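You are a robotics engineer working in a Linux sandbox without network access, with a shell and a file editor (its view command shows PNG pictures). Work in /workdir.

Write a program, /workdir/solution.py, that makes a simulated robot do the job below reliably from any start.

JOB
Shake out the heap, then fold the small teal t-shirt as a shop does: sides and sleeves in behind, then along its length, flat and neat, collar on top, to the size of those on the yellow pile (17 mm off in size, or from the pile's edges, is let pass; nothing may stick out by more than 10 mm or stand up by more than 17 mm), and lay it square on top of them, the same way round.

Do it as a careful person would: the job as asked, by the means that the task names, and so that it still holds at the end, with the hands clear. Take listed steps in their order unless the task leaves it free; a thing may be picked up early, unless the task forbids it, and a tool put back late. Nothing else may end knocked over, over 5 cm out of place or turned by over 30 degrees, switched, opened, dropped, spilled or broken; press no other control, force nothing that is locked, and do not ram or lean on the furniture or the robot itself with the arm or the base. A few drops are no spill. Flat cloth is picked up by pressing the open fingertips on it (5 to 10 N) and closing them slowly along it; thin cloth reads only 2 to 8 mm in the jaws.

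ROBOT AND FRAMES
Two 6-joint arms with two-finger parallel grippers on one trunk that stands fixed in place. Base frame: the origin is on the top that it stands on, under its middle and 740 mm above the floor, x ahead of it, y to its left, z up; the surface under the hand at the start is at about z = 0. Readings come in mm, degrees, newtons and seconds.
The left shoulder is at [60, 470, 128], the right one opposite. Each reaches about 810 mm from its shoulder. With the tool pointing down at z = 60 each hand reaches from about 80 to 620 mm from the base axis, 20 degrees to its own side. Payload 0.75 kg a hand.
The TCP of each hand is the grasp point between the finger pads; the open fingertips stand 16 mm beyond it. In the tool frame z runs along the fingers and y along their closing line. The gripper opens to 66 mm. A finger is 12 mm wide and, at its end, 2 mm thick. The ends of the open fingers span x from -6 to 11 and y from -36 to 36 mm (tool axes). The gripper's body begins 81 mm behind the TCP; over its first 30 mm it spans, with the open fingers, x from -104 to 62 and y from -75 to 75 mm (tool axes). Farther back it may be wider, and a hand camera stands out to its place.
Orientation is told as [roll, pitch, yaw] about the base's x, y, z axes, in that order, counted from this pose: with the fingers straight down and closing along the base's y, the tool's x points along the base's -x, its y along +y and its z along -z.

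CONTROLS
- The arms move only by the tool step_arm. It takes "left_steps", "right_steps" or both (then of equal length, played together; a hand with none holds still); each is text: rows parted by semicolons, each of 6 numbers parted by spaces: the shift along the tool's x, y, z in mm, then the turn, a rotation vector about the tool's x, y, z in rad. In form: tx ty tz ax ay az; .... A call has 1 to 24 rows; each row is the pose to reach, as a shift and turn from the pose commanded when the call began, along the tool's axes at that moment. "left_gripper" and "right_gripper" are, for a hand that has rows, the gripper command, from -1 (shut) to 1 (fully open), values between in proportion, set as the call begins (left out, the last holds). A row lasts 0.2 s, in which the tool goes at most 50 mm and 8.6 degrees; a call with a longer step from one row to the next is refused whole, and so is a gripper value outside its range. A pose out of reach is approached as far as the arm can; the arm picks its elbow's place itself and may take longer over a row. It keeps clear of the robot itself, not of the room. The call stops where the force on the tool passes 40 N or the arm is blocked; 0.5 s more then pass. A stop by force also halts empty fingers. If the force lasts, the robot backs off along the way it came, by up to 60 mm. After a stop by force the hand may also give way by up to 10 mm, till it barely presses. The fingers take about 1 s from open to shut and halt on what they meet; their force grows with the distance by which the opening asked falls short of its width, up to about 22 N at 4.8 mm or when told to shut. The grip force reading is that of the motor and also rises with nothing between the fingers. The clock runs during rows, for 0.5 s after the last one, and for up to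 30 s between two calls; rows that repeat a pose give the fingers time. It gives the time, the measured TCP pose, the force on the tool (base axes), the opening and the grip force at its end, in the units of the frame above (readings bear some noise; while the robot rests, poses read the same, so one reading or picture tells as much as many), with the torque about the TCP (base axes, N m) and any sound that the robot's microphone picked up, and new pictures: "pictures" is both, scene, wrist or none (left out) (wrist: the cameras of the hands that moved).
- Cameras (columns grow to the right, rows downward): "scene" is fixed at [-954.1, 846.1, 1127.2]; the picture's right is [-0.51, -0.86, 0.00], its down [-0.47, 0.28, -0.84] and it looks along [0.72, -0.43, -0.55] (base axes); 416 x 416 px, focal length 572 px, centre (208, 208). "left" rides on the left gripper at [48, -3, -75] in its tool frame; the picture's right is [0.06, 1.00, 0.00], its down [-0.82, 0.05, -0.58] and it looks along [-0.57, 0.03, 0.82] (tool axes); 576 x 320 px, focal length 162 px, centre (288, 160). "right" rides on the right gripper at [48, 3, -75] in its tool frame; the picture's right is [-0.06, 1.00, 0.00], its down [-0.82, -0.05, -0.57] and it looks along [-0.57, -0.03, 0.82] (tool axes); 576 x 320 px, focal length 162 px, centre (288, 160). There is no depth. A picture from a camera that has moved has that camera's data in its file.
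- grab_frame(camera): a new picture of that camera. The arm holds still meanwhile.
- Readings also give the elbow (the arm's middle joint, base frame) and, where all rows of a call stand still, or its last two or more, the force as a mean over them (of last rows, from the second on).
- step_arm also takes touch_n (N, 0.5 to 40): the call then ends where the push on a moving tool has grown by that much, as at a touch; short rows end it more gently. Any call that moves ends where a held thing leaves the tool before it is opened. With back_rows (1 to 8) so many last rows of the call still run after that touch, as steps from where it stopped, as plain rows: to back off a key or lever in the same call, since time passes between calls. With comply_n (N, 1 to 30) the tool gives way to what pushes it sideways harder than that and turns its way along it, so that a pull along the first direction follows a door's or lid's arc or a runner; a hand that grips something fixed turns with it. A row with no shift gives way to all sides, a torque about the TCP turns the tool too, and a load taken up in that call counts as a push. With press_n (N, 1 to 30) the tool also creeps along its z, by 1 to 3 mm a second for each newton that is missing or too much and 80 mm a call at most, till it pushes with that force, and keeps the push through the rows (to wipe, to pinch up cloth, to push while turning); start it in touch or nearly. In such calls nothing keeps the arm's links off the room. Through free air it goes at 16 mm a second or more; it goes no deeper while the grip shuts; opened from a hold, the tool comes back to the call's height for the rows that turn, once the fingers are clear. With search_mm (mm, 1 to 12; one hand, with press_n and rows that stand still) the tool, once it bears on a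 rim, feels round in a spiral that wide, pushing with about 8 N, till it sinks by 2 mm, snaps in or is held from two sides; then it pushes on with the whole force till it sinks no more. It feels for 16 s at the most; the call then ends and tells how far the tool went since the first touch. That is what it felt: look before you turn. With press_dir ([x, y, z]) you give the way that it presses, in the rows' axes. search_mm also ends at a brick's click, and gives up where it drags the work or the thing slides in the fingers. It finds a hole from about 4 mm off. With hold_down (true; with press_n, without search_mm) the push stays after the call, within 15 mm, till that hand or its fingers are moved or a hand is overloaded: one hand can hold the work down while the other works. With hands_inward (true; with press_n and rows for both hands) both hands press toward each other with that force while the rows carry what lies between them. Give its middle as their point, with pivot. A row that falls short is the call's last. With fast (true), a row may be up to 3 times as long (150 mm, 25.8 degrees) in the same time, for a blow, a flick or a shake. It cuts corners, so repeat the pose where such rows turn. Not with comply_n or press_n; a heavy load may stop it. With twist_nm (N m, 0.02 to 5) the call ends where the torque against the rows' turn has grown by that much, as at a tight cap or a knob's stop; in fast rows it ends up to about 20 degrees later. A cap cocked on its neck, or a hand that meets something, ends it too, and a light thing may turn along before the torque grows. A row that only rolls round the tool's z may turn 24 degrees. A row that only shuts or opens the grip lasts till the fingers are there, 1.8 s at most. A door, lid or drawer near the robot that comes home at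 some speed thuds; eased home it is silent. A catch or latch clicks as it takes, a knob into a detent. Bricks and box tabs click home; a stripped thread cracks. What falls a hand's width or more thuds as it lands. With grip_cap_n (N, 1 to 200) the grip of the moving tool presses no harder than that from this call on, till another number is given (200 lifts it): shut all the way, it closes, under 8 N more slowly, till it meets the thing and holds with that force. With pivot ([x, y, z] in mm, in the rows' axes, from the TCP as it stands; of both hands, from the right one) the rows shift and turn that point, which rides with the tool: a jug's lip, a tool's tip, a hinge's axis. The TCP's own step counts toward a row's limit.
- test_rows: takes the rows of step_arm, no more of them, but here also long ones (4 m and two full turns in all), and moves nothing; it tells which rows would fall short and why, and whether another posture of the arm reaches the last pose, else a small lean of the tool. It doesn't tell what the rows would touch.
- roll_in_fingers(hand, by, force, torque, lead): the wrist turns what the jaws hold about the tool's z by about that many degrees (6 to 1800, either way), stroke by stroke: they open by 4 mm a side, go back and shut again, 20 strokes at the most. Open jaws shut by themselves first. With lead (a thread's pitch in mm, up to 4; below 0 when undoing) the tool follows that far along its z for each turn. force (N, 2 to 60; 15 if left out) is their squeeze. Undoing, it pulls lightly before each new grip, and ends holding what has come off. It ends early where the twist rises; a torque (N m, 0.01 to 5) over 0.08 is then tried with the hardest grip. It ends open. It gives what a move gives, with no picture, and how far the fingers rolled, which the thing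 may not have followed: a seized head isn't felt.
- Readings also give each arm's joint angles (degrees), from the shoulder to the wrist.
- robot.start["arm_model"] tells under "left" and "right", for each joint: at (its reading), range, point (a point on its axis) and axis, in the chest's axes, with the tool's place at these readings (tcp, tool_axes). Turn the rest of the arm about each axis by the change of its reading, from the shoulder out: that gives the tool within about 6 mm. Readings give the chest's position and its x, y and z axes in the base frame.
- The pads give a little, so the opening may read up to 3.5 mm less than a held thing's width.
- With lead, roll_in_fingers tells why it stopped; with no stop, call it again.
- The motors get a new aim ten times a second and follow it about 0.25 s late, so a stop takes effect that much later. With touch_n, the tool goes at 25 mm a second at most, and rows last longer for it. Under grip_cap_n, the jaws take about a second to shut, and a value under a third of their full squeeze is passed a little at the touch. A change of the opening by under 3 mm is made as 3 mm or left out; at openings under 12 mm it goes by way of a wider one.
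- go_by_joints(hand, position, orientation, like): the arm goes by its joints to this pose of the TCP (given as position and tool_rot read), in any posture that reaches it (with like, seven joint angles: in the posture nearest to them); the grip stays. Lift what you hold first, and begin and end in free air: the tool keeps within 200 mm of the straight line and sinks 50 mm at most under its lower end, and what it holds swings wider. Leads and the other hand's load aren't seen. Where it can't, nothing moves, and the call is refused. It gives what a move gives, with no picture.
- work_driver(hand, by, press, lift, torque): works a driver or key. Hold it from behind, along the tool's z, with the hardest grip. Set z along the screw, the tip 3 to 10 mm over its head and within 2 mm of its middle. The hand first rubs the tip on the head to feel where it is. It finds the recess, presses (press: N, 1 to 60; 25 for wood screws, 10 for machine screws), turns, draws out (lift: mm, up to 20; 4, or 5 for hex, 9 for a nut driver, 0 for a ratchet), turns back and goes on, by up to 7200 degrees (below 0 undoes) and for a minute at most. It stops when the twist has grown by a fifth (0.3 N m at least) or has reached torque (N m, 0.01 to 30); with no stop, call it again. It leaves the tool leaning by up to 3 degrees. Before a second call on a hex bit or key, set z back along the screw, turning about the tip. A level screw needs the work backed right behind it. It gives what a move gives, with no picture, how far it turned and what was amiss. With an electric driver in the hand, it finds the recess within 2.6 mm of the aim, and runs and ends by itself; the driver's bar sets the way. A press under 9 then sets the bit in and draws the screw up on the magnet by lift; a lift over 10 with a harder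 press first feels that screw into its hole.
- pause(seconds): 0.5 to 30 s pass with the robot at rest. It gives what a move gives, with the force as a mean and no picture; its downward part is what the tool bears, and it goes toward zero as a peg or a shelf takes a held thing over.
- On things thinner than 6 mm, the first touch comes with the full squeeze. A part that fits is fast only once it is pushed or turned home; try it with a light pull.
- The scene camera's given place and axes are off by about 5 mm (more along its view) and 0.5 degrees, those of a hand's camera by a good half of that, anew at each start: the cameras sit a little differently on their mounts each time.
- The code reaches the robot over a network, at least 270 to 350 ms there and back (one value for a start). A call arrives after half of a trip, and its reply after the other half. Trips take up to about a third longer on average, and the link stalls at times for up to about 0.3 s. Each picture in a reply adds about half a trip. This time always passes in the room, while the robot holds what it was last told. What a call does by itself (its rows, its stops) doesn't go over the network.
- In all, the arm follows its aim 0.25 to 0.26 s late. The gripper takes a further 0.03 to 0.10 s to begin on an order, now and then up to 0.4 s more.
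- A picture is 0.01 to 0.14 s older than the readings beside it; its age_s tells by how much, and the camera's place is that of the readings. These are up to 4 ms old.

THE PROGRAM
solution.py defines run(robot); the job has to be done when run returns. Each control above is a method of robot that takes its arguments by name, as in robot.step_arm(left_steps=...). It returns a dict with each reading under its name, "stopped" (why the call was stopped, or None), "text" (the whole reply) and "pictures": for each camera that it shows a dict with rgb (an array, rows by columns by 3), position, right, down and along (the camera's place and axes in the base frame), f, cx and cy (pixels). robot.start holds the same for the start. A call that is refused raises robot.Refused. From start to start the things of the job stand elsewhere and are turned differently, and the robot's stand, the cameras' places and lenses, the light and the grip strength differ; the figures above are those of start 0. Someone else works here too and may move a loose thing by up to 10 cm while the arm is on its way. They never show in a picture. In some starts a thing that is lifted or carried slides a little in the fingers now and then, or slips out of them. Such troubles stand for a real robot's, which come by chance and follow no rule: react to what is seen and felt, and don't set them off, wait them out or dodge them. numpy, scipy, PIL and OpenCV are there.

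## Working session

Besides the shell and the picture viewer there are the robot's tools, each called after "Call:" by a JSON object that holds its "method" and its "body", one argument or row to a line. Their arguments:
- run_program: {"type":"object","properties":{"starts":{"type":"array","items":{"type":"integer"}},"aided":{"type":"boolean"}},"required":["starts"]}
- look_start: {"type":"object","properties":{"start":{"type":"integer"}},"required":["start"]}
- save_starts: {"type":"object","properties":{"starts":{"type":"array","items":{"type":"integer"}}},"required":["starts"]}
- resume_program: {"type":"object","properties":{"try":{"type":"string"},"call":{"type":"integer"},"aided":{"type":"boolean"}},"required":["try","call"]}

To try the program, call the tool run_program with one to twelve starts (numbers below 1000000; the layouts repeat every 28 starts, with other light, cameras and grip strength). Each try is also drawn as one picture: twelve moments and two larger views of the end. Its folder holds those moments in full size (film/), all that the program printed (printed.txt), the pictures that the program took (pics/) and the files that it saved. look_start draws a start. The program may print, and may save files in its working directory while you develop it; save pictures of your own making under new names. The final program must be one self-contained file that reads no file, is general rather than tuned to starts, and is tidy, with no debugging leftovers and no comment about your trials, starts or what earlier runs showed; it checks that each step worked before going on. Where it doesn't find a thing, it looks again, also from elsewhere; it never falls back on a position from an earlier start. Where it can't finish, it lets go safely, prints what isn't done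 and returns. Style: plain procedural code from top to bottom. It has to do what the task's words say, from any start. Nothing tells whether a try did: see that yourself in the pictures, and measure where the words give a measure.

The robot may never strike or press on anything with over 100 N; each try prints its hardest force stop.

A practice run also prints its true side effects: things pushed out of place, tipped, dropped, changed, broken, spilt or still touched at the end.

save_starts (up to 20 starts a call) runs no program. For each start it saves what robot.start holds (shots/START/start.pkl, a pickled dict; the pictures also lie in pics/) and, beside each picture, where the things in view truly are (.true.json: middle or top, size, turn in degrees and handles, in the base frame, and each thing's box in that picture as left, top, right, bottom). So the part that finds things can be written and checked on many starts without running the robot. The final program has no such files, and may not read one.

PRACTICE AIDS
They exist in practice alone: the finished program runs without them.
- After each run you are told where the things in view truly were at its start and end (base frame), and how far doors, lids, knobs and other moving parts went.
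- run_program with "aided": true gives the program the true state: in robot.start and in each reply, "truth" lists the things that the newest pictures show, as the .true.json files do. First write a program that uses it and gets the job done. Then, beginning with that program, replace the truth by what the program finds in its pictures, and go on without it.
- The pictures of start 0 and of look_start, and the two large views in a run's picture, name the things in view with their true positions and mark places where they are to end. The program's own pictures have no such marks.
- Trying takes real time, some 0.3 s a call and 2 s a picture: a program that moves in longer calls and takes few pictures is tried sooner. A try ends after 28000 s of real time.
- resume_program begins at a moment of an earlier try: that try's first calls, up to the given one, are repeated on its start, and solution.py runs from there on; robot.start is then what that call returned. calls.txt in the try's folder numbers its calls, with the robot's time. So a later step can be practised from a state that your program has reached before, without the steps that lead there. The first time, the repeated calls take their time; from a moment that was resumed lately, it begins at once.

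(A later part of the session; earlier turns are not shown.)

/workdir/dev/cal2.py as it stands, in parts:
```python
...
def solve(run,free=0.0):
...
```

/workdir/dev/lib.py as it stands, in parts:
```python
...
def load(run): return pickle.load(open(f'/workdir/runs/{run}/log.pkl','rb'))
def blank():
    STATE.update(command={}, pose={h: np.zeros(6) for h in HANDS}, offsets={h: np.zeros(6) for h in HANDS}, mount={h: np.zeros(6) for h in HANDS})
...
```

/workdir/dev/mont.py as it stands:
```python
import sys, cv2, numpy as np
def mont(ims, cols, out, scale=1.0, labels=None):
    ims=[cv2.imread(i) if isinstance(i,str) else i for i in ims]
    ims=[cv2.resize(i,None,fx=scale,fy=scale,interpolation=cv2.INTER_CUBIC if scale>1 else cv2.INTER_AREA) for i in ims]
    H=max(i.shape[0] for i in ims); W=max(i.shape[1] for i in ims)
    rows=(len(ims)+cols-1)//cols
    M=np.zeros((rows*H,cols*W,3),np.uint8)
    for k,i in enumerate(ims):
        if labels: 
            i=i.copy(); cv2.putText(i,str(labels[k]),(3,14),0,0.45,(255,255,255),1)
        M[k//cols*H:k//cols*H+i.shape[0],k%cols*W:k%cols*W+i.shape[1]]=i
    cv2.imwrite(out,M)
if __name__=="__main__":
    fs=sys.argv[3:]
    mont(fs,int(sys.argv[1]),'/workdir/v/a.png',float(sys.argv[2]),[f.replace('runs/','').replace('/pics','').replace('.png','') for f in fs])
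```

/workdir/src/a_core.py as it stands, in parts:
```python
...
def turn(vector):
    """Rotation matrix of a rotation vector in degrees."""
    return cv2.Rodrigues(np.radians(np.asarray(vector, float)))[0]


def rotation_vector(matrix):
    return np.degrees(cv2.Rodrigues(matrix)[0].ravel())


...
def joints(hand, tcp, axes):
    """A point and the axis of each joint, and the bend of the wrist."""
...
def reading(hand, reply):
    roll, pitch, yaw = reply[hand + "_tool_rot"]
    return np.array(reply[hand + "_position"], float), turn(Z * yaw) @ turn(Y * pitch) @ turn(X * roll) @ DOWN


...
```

```bash
cd /workdir && cat src/e_spread.py src/f_fold.py src/z_dev.py; cat dev/lib.py dev/ev.py dev/bm.py dev/pinches.py
```

```text
# ---------------------------------------------------------------- shaking out

TRAIL_FROM, TRAIL_TO = np.array([425.0, -10.0, 500.0]), np.array([170.0, 260.0, 170.0])
SPREAD_AT = np.array([130.0, 160.0, -12.0])


def pinch_end(hand, shirt, directions, idle=None):
    """Pinch the first of the cloth's ends that the hand can get at."""
    for direction in directions:
        tip, outward = end_of(shirt, direction)
        poses = pinch_poses({hand: (np.r_[tip - 16 * outward, 0], outward)})
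        if poses:
            return pinch(poses, width=54, idle=idle)
    raise Setback("the %s hand cannot get at the shirt" % hand)


def hang_and_trail():
    """Shake the shirt from the left hand and trail it on the table, so that its lowest end lies apart.

    Returns the cloth's footprint and how far that end is from the hand along the cloth.
    """
    carry({"left": shifted("left", STATE["pose"]["left"], Z * 150)})
    shake({"left": [easy_pose("left", [380, 80, z], period=360.0) for z in (550, 470)]})
    carry({"left": easy_pose("left", TRAIL_FROM, period=360.0)}, rest=2)
    carry({"left": [easy_pose("left", point, period=360.0) for point in np.linspace(TRAIL_FROM, TRAIL_TO, 4)[1:]]}, step=35)
    views = look_from({"right": easy_pose("right", [260, -40, 260], Y)}, grip=1)
    views += look_from({"right": easy_pose("right", [420, -10, 260], Y)})
    shirt = from_above(views)["footprint"]
    if area(shirt) < 3000:
        raise Setback("the trailing shirt was not seen")
    held = where("left")
    tip = end_of(shirt, unit((TRAIL_FROM - TRAIL_TO)[:2]))[0]
    return shirt, np.linalg.norm(tip - held[:2]) + 0.55 * held[2]


def open_out(shirt):
    """Find two far ends of the crumpled shirt, shake it between them and lay it down."""
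    points = TABLE[shirt]
    directions = sorted((toward(angle) for angle in range(0, 360, 20)),
                        key=lambda d: points.mean(0) @ d - (points @ d).max() - 25 * d[0])
    pinch_end("left", shirt, directions, ["right"])
    along_trail = [unit((TRAIL_FROM - TRAIL_TO)[:2])]
    for regrasp in range(4):
        shirt, length = hang_and_trail()
        say("length", length)
        if length > 435 or regrasp == 3:
            break
        carry({"left": shifted("left", STATE["pose"]["left"], [-20, 20, -125])})
        let_go(["left"])
        pinch_end("left", shirt, along_trail, ["right"])
    pinch_end("right", shirt, along_trail)
    width = min(length - 65, 400)
    shake(pair([(300, 80, 470, 0), (300, 80, 390, 0)], width))
    carry(pair([(210, 80, 370, 0)], width), rest=2)
    carry(pair([(330, 80, 260, 0), (450, 80, 140, 0), (560, 80, 30, 0)], width), step=35)
    let_go(HANDS)


def print_faces_robot(middle):
    """Whether the scene camera sees the print on the shirt that hangs by its hem under a point."""
    picture = STATE["robot"].grab_frame(camera="scene")["pictures"]["scene"]
    camera = np.array(picture["position"]), np.stack([picture["right"], picture["down"], picture["along"]], 1)
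    window = np.insert(grid((-70, -330), (71, -170), 4.0), 0, 0.0, axis=-1) + middle
    share = sample(colours(picture["rgb"])["orange"], project(picture, window, camera)).mean()
    say("print share", 100 * share)
    return share > 0.04


def change_hands(width):
    """Put the hem down pointing away from the robot, and take each corner with the other hand."""
    carry(pair([(300, 130, 440, -45), (300, 130, 300, -80), (300, 130, 170, -80), (300, 70, 90, -80), (300, 10, 22, -80)], width))
    corners = np.array([where(hand)[:2] for hand in HANDS])
    let_go(HANDS)
    go(pair([(300, 60, 200, -60), (300, 60, 200, 0)], 380))
    go(pair([(300, 30, 160, 60)], 340))
    pinch_pair(corners[::-1] - 14 * toward(100), toward(100), width=50)
    carry(pair([(300, 60, 200, 90), (300, 80, 400, 45)], width))


def lay_by_hem(hem, corners):
    """Shake the shirt by its hem and lay it out face down, the collar toward the robot."""
    inset = corners + 20 * unit(corners[::-1] - corners)
    width = pinch_pair(inset[np.argsort(-inset[:, 1])], toward(hem[2])) + 4
    middle = np.mean([where(hand)[:2] for hand in HANDS], axis=0)
    carry(pair([(*(middle + [300, 80]) / 2, 200, 0)], width))
    hang = pair([(300, 80, 510, 0), (300, 80, 450, 0)], width)
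    shake(hang)
    if print_faces_robot([300, 80, 510]):
        change_hands(width)
        shake(hang)
    way = [(*placed([x, 0], SPREAD_AT), z, SPREAD_AT[2]) for x, z in ((-30, 460), (-30, 430), (120, 290), (280, 140), (385, 42), (420, 20))]
    carry(pair(way[:1], width), rest=4)
    carry(pair(way[1:], width), step=35)
    let_go(HANDS, 14 * toward(SPREAD_AT[2]))


def lies_ready(sight, hem):
    """The place of the shirt's hem and its length, if it lies flat and face down where it can be folded."""
    collar = find_collar(sight["shirt"], hem)
    say("print", area(sight["print"]), "hem", hem)
    if collar is None or area(sight["print"]) > 600 or abs(wrap(hem[2] - SPREAD_AT[2] - 180)) > 15:
        return None
    return np.r_[hem[:2], heading(collar - hem[:2])], np.linalg.norm(collar - hem[:2])


def spread():
    """Work on the shirt until it lies ready to be folded."""
    lays = 0
    for _ in range(5):
        sight = survey()
        found = find_hem(sight["shirt"])
        ready = found and lies_ready(sight, found[0])
        if ready:
            return (sight["shirt"],) + ready
        try:
            if found and lays < 3:
                lays += 1
                lay_by_hem(*found)
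            else:
                lays = 0
                open_out(sight["footprint"])
        except Setback as setback:
            say("SETBACK", setback)
            put_down()
    raise Unfinished("the shirt would not lie flat")

# ---------------------------------------------------------------- folding

def arc(start, end, height):
    """Points of the flattened half circle on which an edge of the cloth is turned over."""
    angles = np.linspace(0, np.pi, 7)[1:, None]
    flat = start + (end - start) * (1 - np.cos(angles)) / 2
    return np.c_[flat, 8 + (height - 8) * angles / np.pi + 0.35 * np.linalg.norm(end - start) * np.sin(angles)]


def turn_in(hand, axis, point, height):
    """Fold one side of the shirt over its back by a point of its edge, given in the shirt's frame."""
    side = np.sign(point[1])
    inward = -side * toward(axis[2] + 90)
    poses = pinch_poses({hand: (np.r_[placed(point, axis) + 8 * inward, 0], inward)}, slack=15)
    if poses is None:
        raise Setback("the %s hand cannot get at the shirt's side" % hand)
    pinch(poses, idle=[other for other in HANDS if other != hand], sweep=20 * inward)
    start = STATE["pose"][hand]
    axes = frame(hand, start)[1]
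    route = []
    for k, tip in enumerate(arc(start[:2], placed([point[0], side * (PILE_SIZE[1] - 5) - point[1]], axis), height)):
        tilted = turn(np.cross(Z, np.r_[inward, 0]) * 4 * k) @ axes
        route.append(easy_pose(hand, tip, tilted[:, 1], tilted[:, 2], start[5]))
    carry({hand: route}, step=25, rest=1)
    settle({hand: route[-1]})
    let_go([hand], 15 * inward)


def fold_sides(shirt, axis, length):
    """Fold both sides and then both sleeves in behind. Returns the strip's mask."""
    for hand, side in (("right", 1), ("left", -1)):
        turn_in(hand, axis, [20, rim(shirt, axis, 1, side, [20, 30, 40]).mean()], 18)
    shirt = survey((150, 400))["shirt"]
    for hand, side, height in (("right", 1, 20), ("left", -1, 26)):
        along = np.arange(0.6 * length, length, 3)
        reach = side * rim(shirt, axis, 1, side, along)
        outermost = reach > reach.max() - 5
        turn_in(hand, axis, [along[outermost].mean(), side * reach.max()], height)
    return survey()["shirt"]


def end_corners(mask, place, width, end):
    """Two points near the corners of one end of a strip that points toward the robot, the left one first."""
    across = np.array([-1, 1]) * (width / 2 - 20)
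    return placed([[np.median(rim(mask, place, 0, end, y + np.arange(-6, 7, 3))), y] for y in across], place)


def fold_length(strip, axis):
    """Bring the hem to the shoulders. Returns the packet's mask."""
    place, size = fitted_box(strip, axis)
    say("strip", place, size)
    forward = toward(place[2])
    hem, shoulders = (end_corners(strip, place, size[1], end) for end in (-1, 1))
    width = pinch_pair(hem, forward, sweep=20 * forward)
    start = np.mean([where(hand)[:2] for hand in HANDS], axis=0)
    routes = pair([(*point, place[2] - 180) for point in arc(start, shoulders.mean(0) - 14 * forward, 30)], width)
    carry(routes, step=30, rest=1)
    settle({hand: route[-1] for hand, route in routes.items()})
    let_go(HANDS, 10 * forward)
    return survey((140, 280))["shirt"]


def stack(packet, axis):
    """Lift the packet by its collar end and lay it on the pile, which turns its front up."""
    go({"left": PARK["left"]})
    pile, pile_size = fitted_box(look_at_pile(PILE_TOP - 8)["pile"], STATE["pile"])
    STATE["pile"] = pile
    place, size = fitted_box(packet, axis)
    say("pile", pile, pile_size, "packet", place, size)
    inward, facing = -toward(place[2]), wrap(place[2] - 180)
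    width = pinch_pair(end_corners(packet, place, size[1], 1), inward, width=50, sweep=25 * inward)
    held = local(np.mean([where(hand)[:2] for hand in HANDS], axis=0), place)
    hang = held[0] + size[0] / 2
    lift = [(*placed(held - [hang * x, 0], place), z, facing) for x, z in ((0.1, 70), (0.5, 190), (0.9, 300))]
    carry(pair(lift, width), step=30)
    start = -size[0] / 2 - 5
    way = [(*placed([x, held[1]], pile), PILE_TOP + z, pile[2])
           for x, z in ((start, hang + 30), (start, hang + 10), (start + 0.55 * hang, 0.55 * hang + 20), (held[0] - 25, 55), (held[0] + 10, 26))]
    routes = pair([(260, -40, 295, pile[2] / 2), (*placed([0, 50], pile), 285, pile[2])] + way, width)
    carry({hand: route[:3] for hand, route in routes.items()}, step=30, rest=4, pictures="scene")
    carry({hand: route[3:] for hand, route in routes.items()}, step=20, rest=1)
    settle({hand: route[-1] for hand, route in routes.items()})
    let_go(HANDS, 10 * toward(pile[2]))
    go({"left": PARK["left"]})
    say("laid", *fitted_box(look_at_pile(PILE_TOP + 18)["shirt"], pile))

# ================================================================ DEV ONLY
import pickle, time, os, traceback
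LOG = []
T0 = time.time()

def say(*a):
    with open("trace.txt", "a") as f:
        print(*[np.round(x, 1).tolist() if isinstance(x, (np.ndarray, float, np.floating)) else x for x in a], file=f)

def teal_truth(r=None):
    for e in ([r] if r else LOG[::-1]):
        for t in e.get("truth") or []:
            if "teal" in t["name"]:
                return t

class Spy:
    def __init__(self, robot):
        self.robot, self.start, self.Refused = robot, robot.start, robot.Refused
        LOG.append(dict(robot.start))
    def __getattr__(self, name):
        def call(**kw):
            r = getattr(self.robot, name)(**kw)
            import inspect
            tag = ">".join(f.function for f in inspect.stack()[1:8][::-1] if f.function not in ("move", "stay", "run", "<module>", "main", "go", "carry", "_run_code", "look_from"))
            LOG.append(dict(r, call=name, args=kw, tag=tag, offsets=dict(STATE["offsets"]), mount=dict(STATE["mount"])))
            txt = []
            if "left_position" in r:
                old, STATE["reply"] = STATE["reply"], r
                for h in HANDS:
                    if h + "_steps" in kw:
                        txt.append(f"{h[0]}:{np.round(where(h)).astype(int).tolist()} F{np.round(r[h+'_contact_force']).astype(int).tolist()} o{r[h+'_opening']} g{r[h+'_gripper_force']:.0f}")
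                STATE["reply"] = old
            if "pile" in STATE and "left_position" in r:
                old, STATE["reply"] = STATE["reply"], r
                B = [balls(h, where(h)) for h in HANDS]
                STATE["reply"] = old
                if min(gap(*B), room_gap(B[0]), room_gap(B[1])) < 10: txt.append(f"!!gaps {gap(*B):.0f} {room_gap(B[0]):.0f} {room_gap(B[1]):.0f}")
            say(f"[{len(LOG)-1}] {tag} t={r.get('t', 0):.1f} real={time.time()-T0:.0f}", *txt, "STOP " + r["stopped"] if r.get("stopped") else "",
                *[f"{k}: {r[k]}" for k in r if "out of reach" in k or "sound" in k])
            t = teal_truth(r) if r.get("pictures") else None
            if t:
                say("      T", [[int(v) for v in c] for c in t["own_corners"]], "neck", t["neck"], "top", t["top_z"], "open", t["lies_open"])
            return r
        return call

main = run
def run(robot):
    try:
        main(Spy(robot))
    except Exception:
        say(traceback.format_exc())
        print("EXC", traceback.format_exc()[-300:])
    pickle.dump(LOG, open("log.pkl", "wb"))
import sys, glob, pickle, time, numpy as np, cv2
sys.path.insert(0,'/workdir/dev')
from mont import mont
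np.set_printoptions(suppress=True,linewidth=170,precision=1)
for _f in sorted(glob.glob('/workdir/src/[a-y]_*.py')): exec(compile(open(_f).read(),_f,'exec'))
def load(run): return pickle.load(open(f'/workdir/runs/{run}/log.pkl','rb'))
def blank():
    STATE.update(command={}, pose={h: np.zeros(6) for h in HANDS}, offsets={h: np.zeros(6) for h in HANDS}, mount={h: np.zeros(6) for h in HANDS})
def things(L):
    d={}
    for r in L:
        for t in r.get('truth',[]): d[t['name']+(str(int(t['centre'][2])//28) if 'yellow' in t['name'] else '')]=t
    return d
def bgr(v): return np.ascontiguousarray(v['rgb'][...,::-1])
def views(L, idx, hands=HANDS):
    out=[]
    for i in idx:
        r=L[i]
        if 'offsets' in r: STATE['offsets']=dict(r['offsets']); STATE['mount']=dict(r['mount'])
        out+=[view_of(h,r) for h in hands if h in (r.get('pictures') or {})]
    return out
def mosaic(V, z=4, lo=(-60,-400), hi=(700,480), cell=1.5, each=False):
    P=grid(lo,hi,cell); X3=raised(P,z); acc=0; W=0; outs=[]
    for v in V:
        px=project(v,X3); im=np.stack([sample(v['rgb'][...,k],px) for k in(2,1,0)],-1)
        d=X3-v['eye']; dist=np.linalg.norm(d,axis=-1)
        w=(sample(~grown(v['dark'],9),px)>.99)*((-d[...,2]/dist)**2/dist*300)**8
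        acc=acc+im*w[...,None]; W=W+w; outs.append(im)
    def fin(im):
        im=np.ascontiguousarray(np.clip(im*1.4,0,255).astype(np.uint8)[::-1,::-1])
        for gx in range(0,701,100):
            for gy in range(-400,501,100):
                cv2.circle(im,(int((P[0,-1,1]-gy)/cell),int((P[-1,0,0]-gx)/cell)),1 if gx or gy else 3,(0,0,255),-1)
        return im
    if each: return [fin(o) for o in outs]
    return fin(acc/(W[...,None]+1e-20))
import sys,re,glob
for f in sorted(glob.glob(f'/workdir/runs/{sys.argv[1]}_start*/trace.txt'),key=lambda s:int(s.split('start')[1].split('/')[0])):
    out=[]; last=''; real=0
    for l in open(f):
        l=l.rstrip()
        m=re.match(r'\[(\d+)\] (\S*) .*real=(\d+)',l)
        if m:
            real=m[3]; parts=m[2].split('>')
            for key,ab in (('open_out','OPEN'),('change_hands','SWAP'),('lay_by_hem','HEM'),('fold_sides','SIDES'),('fold_length','LEN'),('stack','STACK'),('survey','s')):
                if key in parts:
                    if ab!=last and ab!='s' and not(ab=='HEM' and last=='SWAP'): out.append(f'|{ab}@{m[1]}')
                    last=ab; break
            if 'STOP' in l: out.append(f'STOP@{m[1]}:{parts[-1]}:'+re.sub(r'stopped in row \d+ ','',l.split('STOP ')[1])[:45])
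            if 'out of reach' in l: out.append(f'OOR@{m[1]}')
            if '!!' in l: out.append(f'gap@{m[1]}'+l.split('!!gaps')[1][:14])
        elif not l.startswith(('  ','pile [','Trace')) or 'packet' in l:
            l=re.sub(r'\.\d+','',l).replace('length ','L').replace('SETBACK the ','!').replace('print share ','ps').replace(', ',',')
            if l.startswith('print'): l=l.split(' hem')[0].replace('print ','pr')
            out.append(l[:110])
    print(f.split('/')[-2][4:],real+'s',' '.join(out))
"""bm.py RUN TAG NTH : mosaics of the NTH group of pictures with TAG over a batch"""
from lib import *
import os
def groups(L,tag):
    idx=[i for i,r in enumerate(L) if r.get('tag','').endswith(tag) and r.get('pictures')]
    G=[]
    for i in idx:
        if G and G[-1][-1]==i-1: G[-1].append(i)
        else: G.append([i])
    return G
def runs(n): return sorted([os.path.basename(d) for d in glob.glob(f'/workdir/runs/{n}_start*') if os.path.exists(d+'/log.pkl')],key=lambda s:int(s.split('start')[1]))
if __name__=='__main__':
    n,tag,k=sys.argv[1],sys.argv[2],int(sys.argv[3]); ims=[];lab=[]
    box_=eval(sys.argv[4]) if len(sys.argv)>4 else ((30,-230),(630,380),1.6,4)
    for run in runs(n):
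        L=load(run); blank(); G=groups(L,tag)
        if len(G)<=k or len(G)<-k: continue
        ims.append(mosaic(views(L,G[k]),lo=box_[0],hi=box_[1],cell=box_[2])); lab.append(run[9:]+' '+str(G[k]))
    mont(ims,box_[3],'/workdir/v/a.png',1.0,lab)
from bm import *
rows=[]
for run in runs(sys.argv[1]):
    L=load(run); blank()
    for i,r in enumerate(L):
        a=r.get('args',{})
        if 'press_n' in a and -1 in (a.get('left_gripper'),a.get('right_gripper')):
            STATE['offsets']=r['offsets']
            for h in HANDS:
                if h+'_steps' in a:
                    W=[]
                    for k in (i-2,i-1,i):
                        STATE['reply']=L[k]; W.append(where(h))
                    ax=frame(h,W[1])[1]
                    cant=np.degrees(np.arcsin(ax[2,1])); lean=np.degrees(np.arcsin(ax[2,0]))
                    rows.append((r[h+'_opening'],f"{run[9:]:>2} @{i:3d} {r['tag'].split('>')[-3][:10]:10} {h[0]} xy {W[1][:2].round()} z {W[0][2]:.0f} {W[1][2]:.0f} {W[2][2]:.0f} cant {cant:.0f} lean {lean:.0f} Fz {L[i-2][h+'_contact_force'][2]:.0f} {L[i-1][h+'_contact_force'][2]:.0f} {r[h+'_contact_force'][2]:.0f} dt {L[i-1]['t']-L[i-2]['t']:.1f} {r['t']-L[i-1]['t']:.1f} o {r[h+'_opening']} g {r[h+'_gripper_force']:.0f}"))
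print(len(rows),'pinches')
for o,t in sorted(rows):
    if o<float(sys.argv[2]): print(t)
import random; random.seed(1)
print('--'); 
for o,t in random.sample(rows,int(sys.argv[3])): print(t)
```

```bash
cd /workdir && python dev/ev.py 015 | cut -c1-900; python dev/pinches.py 015 1.0 10
```

```text
start0 1044s |OPEN@11 L475 collar 348 7 -12 pr0 |HEM@37 ps18 |SWAP@46 collar 426 4 4 pr0 READY [576,65,-179] 426 |SIDES@66 <run_path>.Setback: the fingers caught no cloth 
start1 1906s |OPEN@11 L456 collar 339 7 -26 pr0 |HEM@37 ps18 |SWAP@46 collar 430 4 4 pr0 READY [561,59,172] 430 |SIDES@66 gap@99 505 6 310 strip [373,81,172] [425,176] |LEN@109 |STACK@121 pile [98,-221,7] [206,173] packet [266,96,172] [211,174] gap@132 3 34 144 laid [106,-227,20] [233,194]
start2 2471s |OPEN@11 L313 L496 |OPEN@52 L505 |OPEN@78 L509 |OPEN@104 L507 |OPEN@130 L505 <run_path>.Unfinished: the shirt would not lie flat 
start3 2254s |OPEN@11 L310 L486 |OPEN@52 L483 |OPEN@78 !fingers caught no cloth |OPEN@90 L505 |OPEN@116 L463 <run_path>.Unfinished: the shirt would not lie flat 
start9 1679s |OPEN@11 L460 collar 341 8 -60 pr0 |HEM@37 ps34 |SWAP@46 collar 387 6 34 pr0 |HEM@66 ps0 collar 389 6 28 pr0 |HEM@82 !fingers caught no cloth |OPEN@95 L432 !fingers caught no cloth <run_path>.Unfinished: the shirt would not lie flat 
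start10 2433s |OPEN@11 L324 L464 |OPEN@52 L467 |OPEN@78 L492 |OPEN@104 L498 !fingers caught no cloth |OPEN@129 L437 <run_path>.Unfinished: the shirt would not lie flat 
start13 1471s |OPEN@11 L464 collar 331 7 42 pr0 |HEM@37 !fingers caught no cloth collar 298 18 -8 pr0 |HEM@50 ps1 collar 404 7 28 pr6584 !hands cannot get at the cloth's edge collar 404 7 26 pr6608 |OPEN@74 L485 <run_path>.Unfinished: the shirt would not lie flat 
start15 1738s |OPEN@11 L456 collar 324 8 -50 pr0 |HEM@37 ps33 |SWAP@46 collar 404 6 -14 pr0 READY [564,54,167] 405 |SIDES@66 strip [379,86,166] [403,193] |LEN@107 |STACK@119 pile [78,-213,-2] [207,174] packet [284,113,170] [208,195] STOP@126:pinch:(left hand): the force on the tool passed its STOP@130:stack:(left hand): the held thing left the tool; th <run_path>.Setback: the cloth slipped from a hand 
start16 3378s |OPEN@11 L313 L461 |OPEN@52 L466 |OPEN@78 L467 !fingers caught no cloth |OPEN@103 L398 L404 L406 L381 |OPEN@174 L392 L422 L414 L478 <run_path>.Unfinished: the shirt would not lie flat 
start19 2162s |OPEN@11 L465 collar 352 7 -60 pr4 |HEM@37 ps24 |SWAP@46 collar 397 6 -2 pr0 |HEM@66 !fingers caught no cloth |OPEN@79 L378 L452 |OPEN@120 L439 <run_path>.Unfinished: the shirt would not lie flat 
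start20 1999s |OPEN@11 L468 collar 336 7 -42 pr0 |HEM@37 !fingers caught no cloth |OPEN@50 L485 collar 329 7 12 pr0 |HEM@76 gap@80 29 44 -4 ps25 |SWAP@85 gap@86 66 50 1 |OPEN@105 L444 !fingers caught no cloth <run_path>.Unfinished: the shirt would not lie flat 
start24 2308s |OPEN@11 L315 L491 |OPEN@52 L497 |OPEN@78 L497 !fingers caught no cloth |OPEN@103 L516 |OPEN@129 L506 <run_path>.Unfinished: the shirt would not lie flat 
140 pinches
 0 @ 70 fold_sides r xy [559. -83.] z 24 12 7 cant 2 lean -20 Fz 3 0 4 dt 1.2 2.0 o 0.0 g 17
 3 @ 82 open_out   l xy [578. 307.] z 10 10 6 cant 10 lean -0 Fz 15 12 10 dt 1.3 3.1 o 0.0 g 18
 9 @ 86 lay_by_hem r xy [509. -57.] z 23 17 6 cant -1 lean -22 Fz 2 1 9 dt 1.3 3.9 o 0.0 g 19
 9 @114 open_out   l xy [432.  76.] z 23 17 6 cant 2 lean -1 Fz 3 3 3 dt 1.3 2.3 o 0.0 g 18
10 @120 open_out   r xy [425. -39.] z 24 21 12 cant 0 lean -2 Fz 2 2 2 dt 1.4 2.3 o 0.0 g 23
13 @ 41 lay_by_hem r xy [261. -35.] z 20 15 3 cant -2 lean -2 Fz 1 3 8 dt 1.2 2.5 o 0.0 g 24
16 @ 94 open_out   r xy [386. -30.] z 24 19 8 cant -1 lean -2 Fz 2 2 3 dt 1.2 2.6 o 0.0 g 26
19 @ 70 lay_by_hem r xy [540. -91.] z 27 20 8 cant -1 lean -21 Fz 2 2 0 dt 1.2 2.1 o 0.0 g 23
20 @ 41 lay_by_hem r xy [257. -35.] z 23 16 3 cant -2 lean 8 Fz 3 3 8 dt 1.2 3.5 o 0.0 g 26
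20 @121 open_out   r xy [348. -21.] z 21 17 4 cant 1 lean -1 Fz 2 3 10 dt 1.2 3.9 o 0.0 g 25
24 @ 94 open_out   r xy [391. -60.] z 23 20 9 cant 2 lean -2 Fz 2 2 2 dt 1.3 2.3 o 0.0 g 26
--
 3 @ 42 open_out   r xy [431. -18.] z 7 6 5 cant -0 lean -10 Fz 2 7 10 dt 1.3 2.5 o 3.5 g 25
 1 @100 fold_sides l xy [303. 287.] z 16 11 6 cant -2 lean -2 Fz 3 4 12 dt 1.3 2.0 o 3.0 g 31
13 @ 15 open_out   l xy [292. 227.] z 6 4 4 cant 1 lean -1 Fz 3 12 9 dt 1.2 6.4 o 4.0 g 12
 2 @134 open_out   l xy [553. 308.] z 3 3 4 cant -0 lean 11 Fz 10 10 9 dt 1.3 2.2 o 3.2 g 23
20 @ 94 change_han r xy [435.  40.] z 5 4 5 cant -1 lean 30 Fz 6 7 8 dt 1.2 2.7 o 3.4 g 33
19 @124 open_out   l xy [553. 281.] z 5 5 5 cant -0 lean 0 Fz 12 12 8 dt 1.2 2.3 o 3.8 g 30
20 @ 41 lay_by_hem r xy [257. -35.] z 23 16 3 cant -2 lean 8 Fz 3 3 8 dt 1.2 3.5 o 0.0 g 26
16 @152 open_out   l xy [369.  33.] z 5 5 5 cant 0 lean 0 Fz 15 11 9 dt 1.3 3.0 o 4.7 g 33
 9 @114 open_out   l xy [432.  76.] z 23 17 6 cant 2 lean -1 Fz 3 3 3 dt 1.3 2.3 o 0.0 g 18
 2 @ 56 open_out   l xy [558. 291.] z 2 2 3 cant -0 lean -0 Fz 11 10 10 dt 1.3 6.4 o 3.8 g 9
```

```bash
cd /workdir && cat > /tmp/cmd.py <<'E'
import sys; sys.path.insert(0,'/workdir/dev')
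from lib import *
run,h,a,b=sys.argv[1],sys.argv[2],int(sys.argv[3]),int(sys.argv[4])
L=load(run); blank()
# integrate the commanded pose from the rows, without any resync
tcp,axes=reading(h,L[0])
for i,r in enumerate(L):
    ar=r.get('args',{})
    if h+'_steps' in ar:
        row=np.array(ar[h+'_steps'].split(';')[-1].split(),float)
        tcp=tcp+axes@row[:3]; axes=axes@turn(np.degrees(row[3:]))
        p,ax=reading(h,r)
        if a<=i<=b: print(i,r['tag'][-32:].rjust(32),'read',p.round(),'read-integr',(p-tcp).round(),'rot',rotation_vector(ax@axes.T).round(),'F',np.round(r[h+'_contact_force']),{k:v for k,v in ar.items() if 'steps' not in k}, r['stopped'] or '')
E
python /tmp/cmd.py 015_start20 right 0 45; python - <<'E'
import sys; sys.path.insert(0,'/workdir/dev')
from lib import *
L=load('015_start20')
for i in (39,40,41): print(L[i]['text']); print(L[i]['args'])
E
```

```text
1                   learn_the_room read [ 299. -250.  369.] read-integr [-1.  0. -1.] rot [-1. -0. -0.] F [-4. -3. -6.] {'pictures': 'wrist', 'left_gripper': 1, 'right_gripper': 1} 
2                   learn_the_room read [ 329. -200.  351.] read-integr [-1.  0.  1.] rot [-1. -0. -0.] F [-1. -1.  1.] {'pictures': 'wrist', 'left_gripper': 1, 'right_gripper': 1} 
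3                   learn_the_room read [ 303. -298.  297.] read-integr [ 2.  2. -3.] rot [-1. -0.  0.] F [6. 4. 3.] {'pictures': 'wrist', 'left_gripper': 1, 'right_gripper': 1} 
4                   learn_the_room read [ 379. -330.  264.] read-integr [-1.  0.  4.] rot [-0. -1.  0.] F [2. 1. 4.] {'pictures': 'wrist', 'left_gripper': 1, 'right_gripper': 1} 
5                   learn_the_room read [ 329. -249.  325.] read-integr [-1.  2. -5.] rot [-1.  0. -0.] F [2. 1. 1.] {'pictures': 'wrist', 'left_gripper': 1, 'right_gripper': 1} 
6                   learn_the_room read [ 399. -400.  250.] read-integr [-1. -0.  0.] rot [-0. -0.  0.] F [-5. -0. -4.] {'pictures': 'wrist', 'left_gripper': 1, 'right_gripper': 1} 
7                   learn_the_room read [ 331. -297.  290.] read-integr [ 2.  0. -5.] rot [-1.  1.  0.] F [-1. -0. -3.] {} 
8                    spread>survey read [489. -52. 306.] read-integr [ 0. -0. -5.] rot [-1. -0.  0.] F [-7. -7. -4.] {'pictures': 'wrist', 'left_gripper': 1, 'right_gripper': 1} 
9                    spread>survey read [323. -42. 306.] read-integr [  2.   3. -10.] rot [-2.  0.  0.] F [-1. -1. -3.] {'pictures': 'wrist', 'left_gripper': 1, 'right_gripper': 1} 
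10                    spread>survey read [152. -40. 306.] read-integr [ -0.   0. -11.] rot [-1. -1.  1.] F [-1. -5. -6.] {'pictures': 'wrist', 'left_gripper': 1, 'right_gripper': 1} 
11  spread>open_out>pinch_end>pinch read [ 331. -297.  292.] read-integr [ 2.  1. -4.] rot [-1.  0. -0.] F [6. 4. 5.] {'left_gripper': 0.6363636363636365, 'right_gripper': 0.6363636363636365} 
21   spread>open_out>hang_and_trail read [262. -42. 273.] read-integr [-0. -1. -4.] rot [-1. -0. -0.] F [ -5. -10.  -7.] {'pictures': 'wrist', 'right_gripper': 1} 
22   spread>open_out>hang_and_trail read [421. -20. 272.] read-integr [ 1. -1. -2.] rot [-1. -0. -0.] F [1. 2. 4.] {'pictures': 'wrist'} 
23  spread>open_out>pinch_end>pinch read [366. -49. 148.] read-integr [4. 1. 2.] rot [ 0. -1. -0.] F [1. 0. 2.] {'right_gripper': 0.6363636363636365} 
24  spread>open_out>pinch_end>pinch read [366. -52.  39.] read-integr [ 3. -2.  1.] rot [-0. -1.  0.] F [1. 1. 3.] {} 
25  spread>open_out>pinch_end>pinch read [364. -52.  21.] read-integr [ 6. -2.  1.] rot [-0. -1. -0.] F [1. 1. 3.] {} 
26  spread>open_out>pinch_end>pinch read [364. -51.  18.] read-integr [ 6. -1. -1.] rot [-0. -1. -0.] F [1. 0. 9.] {'press_n': 7} 
27  spread>open_out>pinch_end>pinch read [359. -47.  19.] read-integr [ 1.  3. -1.] rot [ 0. -1.  0.] F [-0.  2.  8.] {'press_n': 7, 'right_gripper': -1} 
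28            spread>open_out>shake read [ 297. -130.  473.] read-integr [ -1.  -1. -10.] rot [-1.  0. -0.] F [-2. -2. -5.] {} 
29            spread>open_out>shake read [ 301. -123.  468.] read-integr [  3.   6. -15.] rot [-1.  0. -0.] F [4. 6. 8.] {'fast': True} 
30                  spread>open_out read [ 211. -120.  381.] read-integr [-1.  2. -7.] rot [-0. -1. -0.] F [-0. -1. -0.] {} 
31                  spread>open_out read [ 556. -129.   36.] read-integr [-3.  1. -8.] rot [-1.  1. -0.] F [-10.  -5.  -0.] {} 
32           spread>open_out>let_go read [ 560. -131.   36.] read-integr [ 1. -0. -7.] rot [-1.  0. -0.] F [-6. -4.  0.] {'left_gripper': -0.2727272727272727, 'right_gripper': -0.2727272727272727} 
33           spread>open_out>let_go read [ 558. -132.  143.] read-integr [  0.  -0. -30.] rot [-2.  2.  0.] F [ 1.  0. -4.] {} 
34                    spread>survey read [484. -53. 314.] read-integr [  3.   4. -27.] rot [-2.  1. -0.] F [ 2.  2. -1.] {'pictures': 'wrist', 'left_gripper': 1, 'right_gripper': 1} 
35                    spread>survey read [314. -46. 319.] read-integr [  0.   3. -21.] rot [-2.  0.  0.] F [ 0. -1. -3.] {'pictures': 'wrist', 'left_gripper': 1, 'right_gripper': 1} 
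36                    spread>survey read [142. -45. 325.] read-integr [ -3.   0. -11.] rot [-1. -1.  0.] F [ -2. -10.  -8.] {'pictures': 'wrist', 'left_gripper': 1, 'right_gripper': 1} 
37 read>lay_by_hem>pinch_pair>pinch read [255. -36. 160.] read-integr [ 0. -2. -9.] rot [-1. -0. -0.] F [ -4. -10.  -3.] {'left_gripper': 0.21212121212121215, 'right_gripper': 0.21212121212121215} 
38 read>lay_by_hem>pinch_pair>pinch read [260. -32.  56.] read-integr [ 2. -1. -5.] rot [-0. -1.  0.] F [0. 1. 2.] {} 
39 read>lay_by_hem>pinch_pair>pinch read [258. -35.  37.] read-integr [ 4. -2. -5.] rot [-0. -0. -0.] F [1. 1. 3.] {} 
40 read>lay_by_hem>pinch_pair>pinch read [258. -35.  31.] read-integr [  4.  -2. -11.] rot [-0. -0. -0.] F [1. 1. 3.] {'press_n': 7} 
41 read>lay_by_hem>pinch_pair>pinch read [257. -36.  17.] read-integr [  3.  -3. -25.] rot [ 0. -1.  0.] F [-0. -1.  8.] {'press_n': 7, 'left_gripper': -1, 'right_gripper': -1} 
42                  spread>put_down read [263. -38.  17.] read-integr [  9.  -6. -24.] rot [-0. -1. -0.] F [ 1. -3.  8.] {'right_gripper': -0.09090909090909094} 
43                  spread>put_down read [ 328. -294.  289.] read-integr [  0.  -1. -31.] rot [-1. -0.  0.] F [5. 2. 2.] {} 
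t: 116.8
left_position: [276.0, 238.0, 18.7]
left_tool_rot: [0.2, -0.2, -92.7]
left_contact_force: [1.0, -0.2, 3.2]
left_ft_torque: [0.1, 0.1, -0.04]
left_opening: 40.0
left_gripper_force: 0.0
left_joint angles: [47.1, 6.6, 0.0, 125.5, -0.1, 47.7, -45.6]
left_elbow: [124.1, 402.1, 419.0]
right_position: [258.5, -34.7, 36.9]
right_tool_rot: [1.0, 7.7, 81.4]
right_contact_force: [1.2, 1.3, 2.8]
right_ft_torque: [-0.12, 0.03, 0.01]
right_opening: 39.7
right_gripper_force: 0.1
right_joint angles: [65.9, 35.6, 0.0, 74.4, -1.1, 77.8, -15.2]
right_elbow: [151.0, -266.1, 337.0]
left joints allow a turn about the tool's z of: [130.0, -220.0]
right joints allow a turn about the tool's z of: [190.0, -160.0]
chest position: [-0.1, 0.0, 127.9]
chest axes: [[1.0, 0.0, 0.0], [0.0, 1.0, 0.0], [0.0, 0.0, 1.0]]
{'left_steps': '-0.69864 0.21598 18.86762 -0.00007 0.00007 0.00117;-0.69864 0.21598 18.86762 -0.00007 0.00007 0.00117', 'right_steps': '-0.20105 2.69534 19.35991 0.00157 0.00056 -0.00244;-0.20105 2.69534 19.35991 0.00157 0.00056 -0.00244'}
t: 118.0
left_position: [277.4, 236.8, 17.6]
left_tool_rot: [0.6, -0.5, -92.7]
left_contact_force: [-1.1, 2.1, 15.6]
left_mean force: [-0.68, 0.89, 9.62]
left_ft_torque: [0.15, -0.14, 0.04]
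left_opening: 39.7
left_gripper_force: 0.1
left_joint angles: [47.1, 6.8, 0.0, 125.5, -0.1, 47.0, -45.6]
left_elbow: [123.8, 401.0, 418.9]
right_position: [257.7, -34.9, 30.7]
right_tool_rot: [1.0, 7.6, 81.5]
right_contact_force: [1.0, 1.0, 3.1]
right_mean force: [0.52, 0.79, 3.02]
right_ft_torque: [-0.18, 0.03, 0.03]
right_opening: 39.7
right_gripper_force: 0.1
right_joint angles: [66.0, 35.9, 0.0, 75.0, -1.1, 76.7, -15.1]
right_elbow: [151.0, -264.9, 336.0]
left joints allow a turn about the tool's z of: [130.0, -220.0]
right joints allow a turn about the tool's z of: [190.0, -160.0]
chest position: [-0.1, 0.0, 127.9]
chest axes: [[1.0, 0.0, 0.0001], [0.0, 1.0, 0.0001], [-0.0001, -0.0001, 1.0]]
{'press_n': 7, 'left_steps': '0.00000 0.00000 0.00000 0.00000 0.00000 0.00000;0.00000 0.00000 0.00000 0.00000 0.00000 0.00000', 'right_steps': '0.00000 0.00000 0.00000 0.00000 0.00000 0.00000;0.00000 0.00000 0.00000 0.00000 0.00000 0.00000'}
t: 121.5
left_position: [279.2, 236.6, 17.4]
left_tool_rot: [0.9, -0.7, -93.0]
left_contact_force: [1.8, -1.6, 8.4]
left_mean force: [1.79, -1.89, 9.72]
left_ft_torque: [-0.01, -0.11, -0.04]
left_opening: 2.2
left_gripper_force: 32.9
left_joint angles: [46.9, 6.7, 0.0, 125.5, -0.2, 46.6, -46.0]
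left_elbow: [123.8, 401.0, 418.9]
right_position: [257.4, -35.8, 16.9]
right_tool_rot: [0.9, 7.2, 81.5]
right_contact_force: [-0.5, -1.0, 7.6]
right_mean force: [0.47, 1.15, 12.03]
right_ft_torque: [0.14, -0.02, 0.03]
right_opening: 0.0
right_gripper_force: 25.7
right_joint angles: [66.0, 36.5, 0.0, 76.8, -1.1, 73.9, -15.1]
right_elbow: [152.0, -263.1, 333.9]
left joints allow a turn about the tool's z of: [130.0, -220.0]
right joints allow a turn about the tool's z of: [190.0, -160.0]
chest position: [-0.1, 0.0, 127.9]
chest axes: [[1.0, 0.0, 0.0002], [0.0, 1.0, 0.0001], [-0.0002, -0.0001, 1.0]]
{'press_n': 7, 'left_steps': '0.00015 -0.00003 -0.00003 0.00000 0.00000 0.00000;0.00015 -0.00003 -0.00003 0.00000 0.00000 0.00000;0.00015 -0.00003 -0.00003 0.00000 0.00000 0.00000;0.00015 -0.00003 -0.00003 0.00000 0.00000 0.00000', 'left_gripper': -1, 'right_steps': '-0.00367 -0.00204 -0.00370 0.00000 0.00000 0.00000;-0.00367 -0.00204 -0.00370 0.00000 0.00000 0.00000;-0.00367 -0.00204 -0.00370 0.00000 0.00000 0.00000;-0.00367 -0.00204 -0.00370 0.00000 0.00000 0.00000', 'right_gripper': -1}
```

```bash
cd /workdir && cat > /tmp/lag.py <<'E'
import sys; sys.path.insert(0,'/workdir/dev')
from lib import *
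def jac(h,p,ax):
    ch=joints(h,p,ax)[0]
    return np.array([np.r_[np.cross(a,p-q),a*100] for q,a in ch]).T*np.pi/180
def dq(h,A,B):
    "joint change from pose A to pose B (small)"
    return np.linalg.solve(jac(h,*A),np.r_[B[0]-A[0],np.radians(rotation_vector(B[1]@A[1].T))*100])
def series(run,h):
    L=load(run); blank()
    tcp,axes=reading(h,L[0]); out=[]
    for i,r in enumerate(L):
        ar=r.get('args',{})
        if h+'_steps' in ar:
            path=[(tcp,axes)]
            for row in ar[h+'_steps'].split(';'):
                row=np.array(row.split(),float)
                path.append((tcp+axes@row[:3],axes@turn(np.degrees(row[3:]))))
            tcp,axes=path[-1]
            steps=np.array([dq(h,a,b) for a,b in zip(path,path[1:])])
            out.append((i,r,dq(h,(tcp,axes),reading(h,r)),steps,(tcp,axes)))
    return out
if __name__=='__main__':
  for i,r,e,steps,c in series(sys.argv[1],sys.argv[2]):
    if i<=int(sys.argv[3]): print(i,r['tag'][-22:].rjust(22),'lag',np.array2string(e,precision=2,floatmode='fixed',sign=' '),'last',steps[-6:].sum(0).round(),'P' if 'press_n' in r['args'] else '',c[0].round())
E
python /tmp/lag.py 015_start20 right 45;python /tmp/lag.py 015_start20 left 45
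```

```text
1         learn_the_room lag [ 0.45 -0.18  0.48 -0.57 -0.10  0.29] last [ 25.   6. -26.  -0.  19.   0.]  [ 300. -250.  370.]
2         learn_the_room lag [ 0.48  0.13 -0.38 -0.81  0.40  0.43] last [  1.   1.   1.  -0.  -7. -25.]  [ 330. -200.  350.]
3         learn_the_room lag [ 0.48  0.78 -0.23 -0.59 -0.15  0.07] last [-5. -3.  8. -0.  4. 22.]  [ 300. -300.  300.]
4         learn_the_room lag [ 0.33 -0.29 -0.37 -0.40  0.26  0.22] last [ -4.   1.   1.  -0.  -6. -33.]  [ 380. -330.  260.]
5         learn_the_room lag [ 0.87  0.50  0.27 -1.00  0.23  0.95] last [  6.  -3.  -0.  -0.  -4. -22.]  [ 330. -250.  330.]
6         learn_the_room lag [ 0.14 -0.16  0.17 -0.22  0.01 -0.04] last [-7.  4. -1. -0.  2. 23.]  [ 400. -400.  250.]
7         learn_the_room lag [ 0.29  0.75  0.22 -0.63  0.05  0.14] last [ 6. -0. -2.  1.  3. 18.]  [ 329. -297.  296.]
8          spread>survey lag [ 0.16  0.32  0.17 -0.75  0.31 -0.34] last [  5.  18. -20.   1. -22.  21.]  [488. -52. 312.]
9          spread>survey lag [ 0.34  1.53 -0.69 -0.91  0.62  0.01] last [14. -5. -2. -2. 31. 21.]  [321. -45. 316.]
10          spread>survey lag [ 0.50 -0.07  2.31 -1.04 -1.01 -0.55] last [19. -3.  2. -1. 16. 20.]  [153. -41. 317.]
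11 en_out>pinch_end>pinch lag [ 0.35  0.66 -0.05 -0.63  0.09  0.51] last [-25.  -5.   8.   0.  -1. -36.]  [ 329. -297.  296.]
21 pen_out>hang_and_trail lag [ 0.30 -0.23  1.14 -0.75 -0.47  0.02] last [ 20.  23. -28.   0.   4.  45.]  [263. -41. 277.]
22 pen_out>hang_and_trail lag [ 0.12  0.20 -0.14 -0.72  0.28  0.20] last [-13.   0.   4.  -2. -31. -17.]  [420. -19. 274.]
23 en_out>pinch_end>pinch lag [-0.04  0.31 -0.88 -0.72 -0.01  0.20] last [ 3.  7.  8.  0. 16. -6.]  [362. -50. 146.]
24 en_out>pinch_end>pinch lag [-0.14  0.07 -0.31 -0.74  0.23 -0.02] last [  0.   3.  16.  -0. -19.  -0.]  [362. -50.  38.]
25 en_out>pinch_end>pinch lag [-0.36  0.18 -0.63 -0.77  0.36  0.06] last [ 0.  1.  2. -0. -3. -0.]  [358. -50.  20.]
26 en_out>pinch_end>pinch lag [-0.31  0.28 -0.32 -0.68 -0.41  0.05] last [0. 0. 0. 0. 0. 0.] P [358. -50.  20.]
27 en_out>pinch_end>pinch lag [ 0.29  0.23 -0.26 -0.45 -0.64  0.16] last [-0.  0. -0. -0.  0. -0.] P [358. -50.  20.]
28  spread>open_out>shake lag [ 0.50 -1.85  4.65 -0.82 -2.12  0.09] last [  0.  -9. -30.  -1.  17. -34.]  [ 298. -129.  483.]
29  spread>open_out>shake lag [ 0.64 -0.57  4.03 -0.95 -2.42 -0.13] last [-1. -2. -1.  3.  3. -1.]  [ 298. -129.  483.]
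30        spread>open_out lag [ 0.79 -1.14  3.31 -1.22 -2.49  0.11] last [ 9.  6.  2. -1. 19.  3.]  [ 212. -123.  388.]
31        spread>open_out lag [ 0.39  0.83 -0.26 -0.51  0.45  0.55] last [ -9.  16.  -3.  -0. -26.  -9.]  [ 559. -130.   43.]
32 spread>open_out>let_go lag [ 0.11  0.88 -0.34 -0.57 -0.16  0.23] last [0. 0. 0. 0. 0. 0.]  [ 559. -130.   43.]
33 spread>open_out>let_go lag [ 0.14  1.70  2.09 -0.50 -1.57 -0.05] last [ -0. -15.   5.   0.  -2.   1.]  [ 558. -131.  172.]
34          spread>survey lag [ 0.28  1.09  2.45 -0.72 -1.06  0.11] last [ 3. -2. -4.  1. -0. 28.]  [481. -56. 340.]
35          spread>survey lag [ 0.51 -0.25  4.42 -0.77 -2.40 -0.18] last [14. -5. -3. -2. 31. 21.]  [314. -50. 340.]
36          spread>survey lag [ 0.83 -1.15  4.10 -1.01 -2.26  0.12] last [20. -2.  2. -2. 16. 20.]  [146. -46. 336.]
37 y_hem>pinch_pair>pinch lag [ 0.18  0.22  1.39 -0.67 -0.75  0.20] last [ -5.   8.   1.  -1.  -4. -41.]  [255. -34. 169.]
38 y_hem>pinch_pair>pinch lag [ 0.02  0.31  0.49 -0.68 -0.70 -0.13] last [ -0.   3.  16.  -0. -19.   1.]  [258. -31.  61.]
39 y_hem>pinch_pair>pinch lag [-0.33  0.38  0.27 -0.60 -0.55 -0.02] last [ 0.  1.  3. -0. -3.  0.]  [254. -33.  42.]
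40 y_hem>pinch_pair>pinch lag [-0.26  0.64  1.05 -0.58 -1.69 -0.05] last [0. 0. 0. 0. 0. 0.] P [254. -33.  42.]
41 y_hem>pinch_pair>pinch lag [-0.28  1.12  2.95 -0.58 -4.49 -0.05] last [-0.  0. -0. -0.  0. -0.] P [254. -33.  42.]
42        spread>put_down lag [-0.75  1.12  2.90 -1.33 -4.42  0.04] last [-0.  0. -0. -0.  0. -0.]  [254. -33.  42.]
43        spread>put_down lag [ 0.17 -1.70  8.10 -0.64 -6.18 -0.44] last [-25. -21.  12.   3.   5.  14.]  [ 328. -294.  320.]
1         learn_the_room lag [-0.33 -0.37  0.46  0.22 -0.29 -0.51] last [-7.  3. -8. -0.  4. 20.]  [230. 280. 370.]
2         learn_the_room lag [-0.11  0.06 -0.21  0.24  0.55 -0.14] last [  0.  10. -10.   0.  -5.  25.]  [331. 180. 350.]
3         learn_the_room lag [ 0.04  0.21 -0.71  0.34  0.70  0.21] last [ -7.   1.   3.  -0.  -6. -22.]  [250.  80. 300.]
4         learn_the_room lag [-0.15  0.09  0.03  0.11  0.47 -0.01] last [ 5.  6. -5.  0. -2. 33.]  [400.  80. 260.]
5         learn_the_room lag [ 0.08  1.10 -0.33  0.26 -0.06 -0.32] last [-0. -6.  3. -0.  3. 22.]  [330. 150. 330.]
6         learn_the_room lag [ 0.14  0.14  0.05  0.37  0.30  0.24] last [ -3.   7.  -3.  -0.  -8. -22.]  [280. -60. 200.]
7         learn_the_room lag [ 0.00  0.89  0.35  0.04 -0.08  0.30] last [ 10.  -1.  -7.   0.  19. -32.]  [329. 227. 333.]
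8          spread>survey lag [-0.18 -0.05  0.41 -0.12  0.13 -0.25] last [  6.   8.  -8.   0. -11.   7.]  [485. 219. 312.]
9          spread>survey lag [ 0.25  0.94 -0.01  0.03 -0.48  0.35] last [-13. -17.  21.   1.  14. -14.]  [319. 217. 313.]
10          spread>survey lag [ 0.42  0.86 -0.32  0.28 -0.18  0.58] last [-25. -20.  23.   0.  -3. -24.]  [148. 217. 313.]
11 en_out>pinch_end>pinch lag [-0.11 -0.17 -0.33  0.36  0.52 -0.17] last [ 10.   9.   6.  -0. -15.  53.]  [288. 227. 143.]
12 en_out>pinch_end>pinch lag [ 0.30 -0.39 -0.38  0.26  0.37 -0.06] last [ -0.   9.  12.  -0. -21.   0.]  [287. 226.  35.]
13 en_out>pinch_end>pinch lag [ 0.05 -0.29 -0.50  0.08  0.24  0.35] last [ 0.  2.  2. -0. -4.  0.]  [286. 229.  16.]
14 en_out>pinch_end>pinch lag [ 0.01 -0.21 -0.36  0.09 -0.12  0.11] last [0. 0. 0. 0. 0. 0.] P [286. 229.  16.]
15 en_out>pinch_end>pinch lag [-0.12 -0.24 -0.39 -0.00 -0.14  0.14] last [ 0. -0.  0. -0. -0.  0.] P [286. 229.  16.]
16 pen_out>hang_and_trail lag [-0.18  0.70  0.98 -0.08 -0.47 -0.15] last [  0. -14. -15.   0.  29.  -0.]  [289. 227. 166.]
17 t>hang_and_trail>shake lag [ 0.01 -0.75  2.01  0.24 -0.40  0.52] last [ -1.  10. -34.  -2. -15. -22.]  [373.  87. 550.]
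18 t>hang_and_trail>shake lag [-0.17  0.14  1.32  0.05  0.19  0.51] last [ 0. -3.  3. -0.  1.  0.]  [373.  87. 550.]
19 pen_out>hang_and_trail lag [ 0.04 -0.73  1.71  0.14 -0.08  0.29] last [ -2.  10.   3.   0. -19.  -0.]  [418.  -1. 497.]
20 pen_out>hang_and_trail lag [-0.43  0.77 -0.19  0.45 -0.26 -0.83] last [ -6. -26.  53.  -0. -20.   0.]  [169. 260. 182.]
28  spread>open_out>shake lag [ 0.26 -1.48  2.52 -0.40 -1.08 -0.10] last [ 10.  14. -42.   1.  15.  24.]  [298. 280. 481.]
29  spread>open_out>shake lag [ 0.98  0.50 -1.45 -0.75  1.58  0.89] last [ 1. -3.  0. -2.  3.  0.]  [298. 280. 481.]
30        spread>open_out lag [ 0.21  0.25 -0.14  0.21 -0.17  0.04] last [-11.  -5.  20.   1.   6.  -8.]  [212. 276. 382.]
31        spread>open_out lag [-0.22  0.26  0.18 -0.24  0.06 -0.53] last [  7.  30. -21.   0.  -9.   7.]  [558. 282.  39.]
32 spread>open_out>let_go lag [-0.23  0.48 -0.19 -0.39  0.04 -0.30] last [0. 0. 0. 0. 0. 0.]  [558. 282.  39.]
33 spread>open_out>let_go lag [-0.05  1.63  0.87 -0.09 -0.35 -0.16] last [ -0.  -6. -14.  -0.  17.   0.]  [559. 280. 169.]
34          spread>survey lag [ 0.28  1.15  0.60 -0.17  0.18  0.14] last [ -3.  -4.  -2.  -0.   1. -30.]  [487. 221. 309.]
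35          spread>survey lag [-0.15  1.28 -0.70  0.11  0.07  0.03] last [-13. -17.  21.   1.  13. -14.]  [321. 218. 310.]
36          spread>survey lag [-0.70  0.87 -0.36  0.47 -0.02 -0.62] last [-24. -20.  23.  -0.  -3. -24.]  [150. 217. 312.]
37 y_hem>pinch_pair>pinch lag [-0.15 -0.41  0.01  0.16  0.05 -0.41] last [  9.   7.   7.   0. -14.  51.]  [275. 239. 141.]
38 y_hem>pinch_pair>pinch lag [-0.09 -0.22 -0.47  0.16  0.34 -0.36] last [ -0.   9.  13.   0. -21.  -0.]  [274. 240.  33.]
39 y_hem>pinch_pair>pinch lag [ 0.02 -0.42 -0.48  0.16  0.42 -0.33] last [-0.  3.  1. -0. -4.  0.]  [274. 240.  15.]
40 y_hem>pinch_pair>pinch lag [ 0.01 -0.25 -0.44  0.25 -0.29 -0.39] last [0. 0. 0. 0. 0. 0.] P [274. 240.  15.]
41 y_hem>pinch_pair>pinch lag [ 0.19 -0.20 -0.46  0.33 -0.67  0.02] last [ 0. -0.  0.  0. -0.  0.] P [274. 240.  15.]
44        spread>put_down lag [ 0.31 -0.21 -0.35  0.37  0.23  0.44] last [ -2.  10.   2.  -0. -12. -16.]  [324. 101.  58.]
45        spread>put_down lag [ 0.25 -0.15  0.10  0.36 -0.28  0.10] last [0. 0. 0. 0. 0. 0.]  [324. 101.  58.]
```

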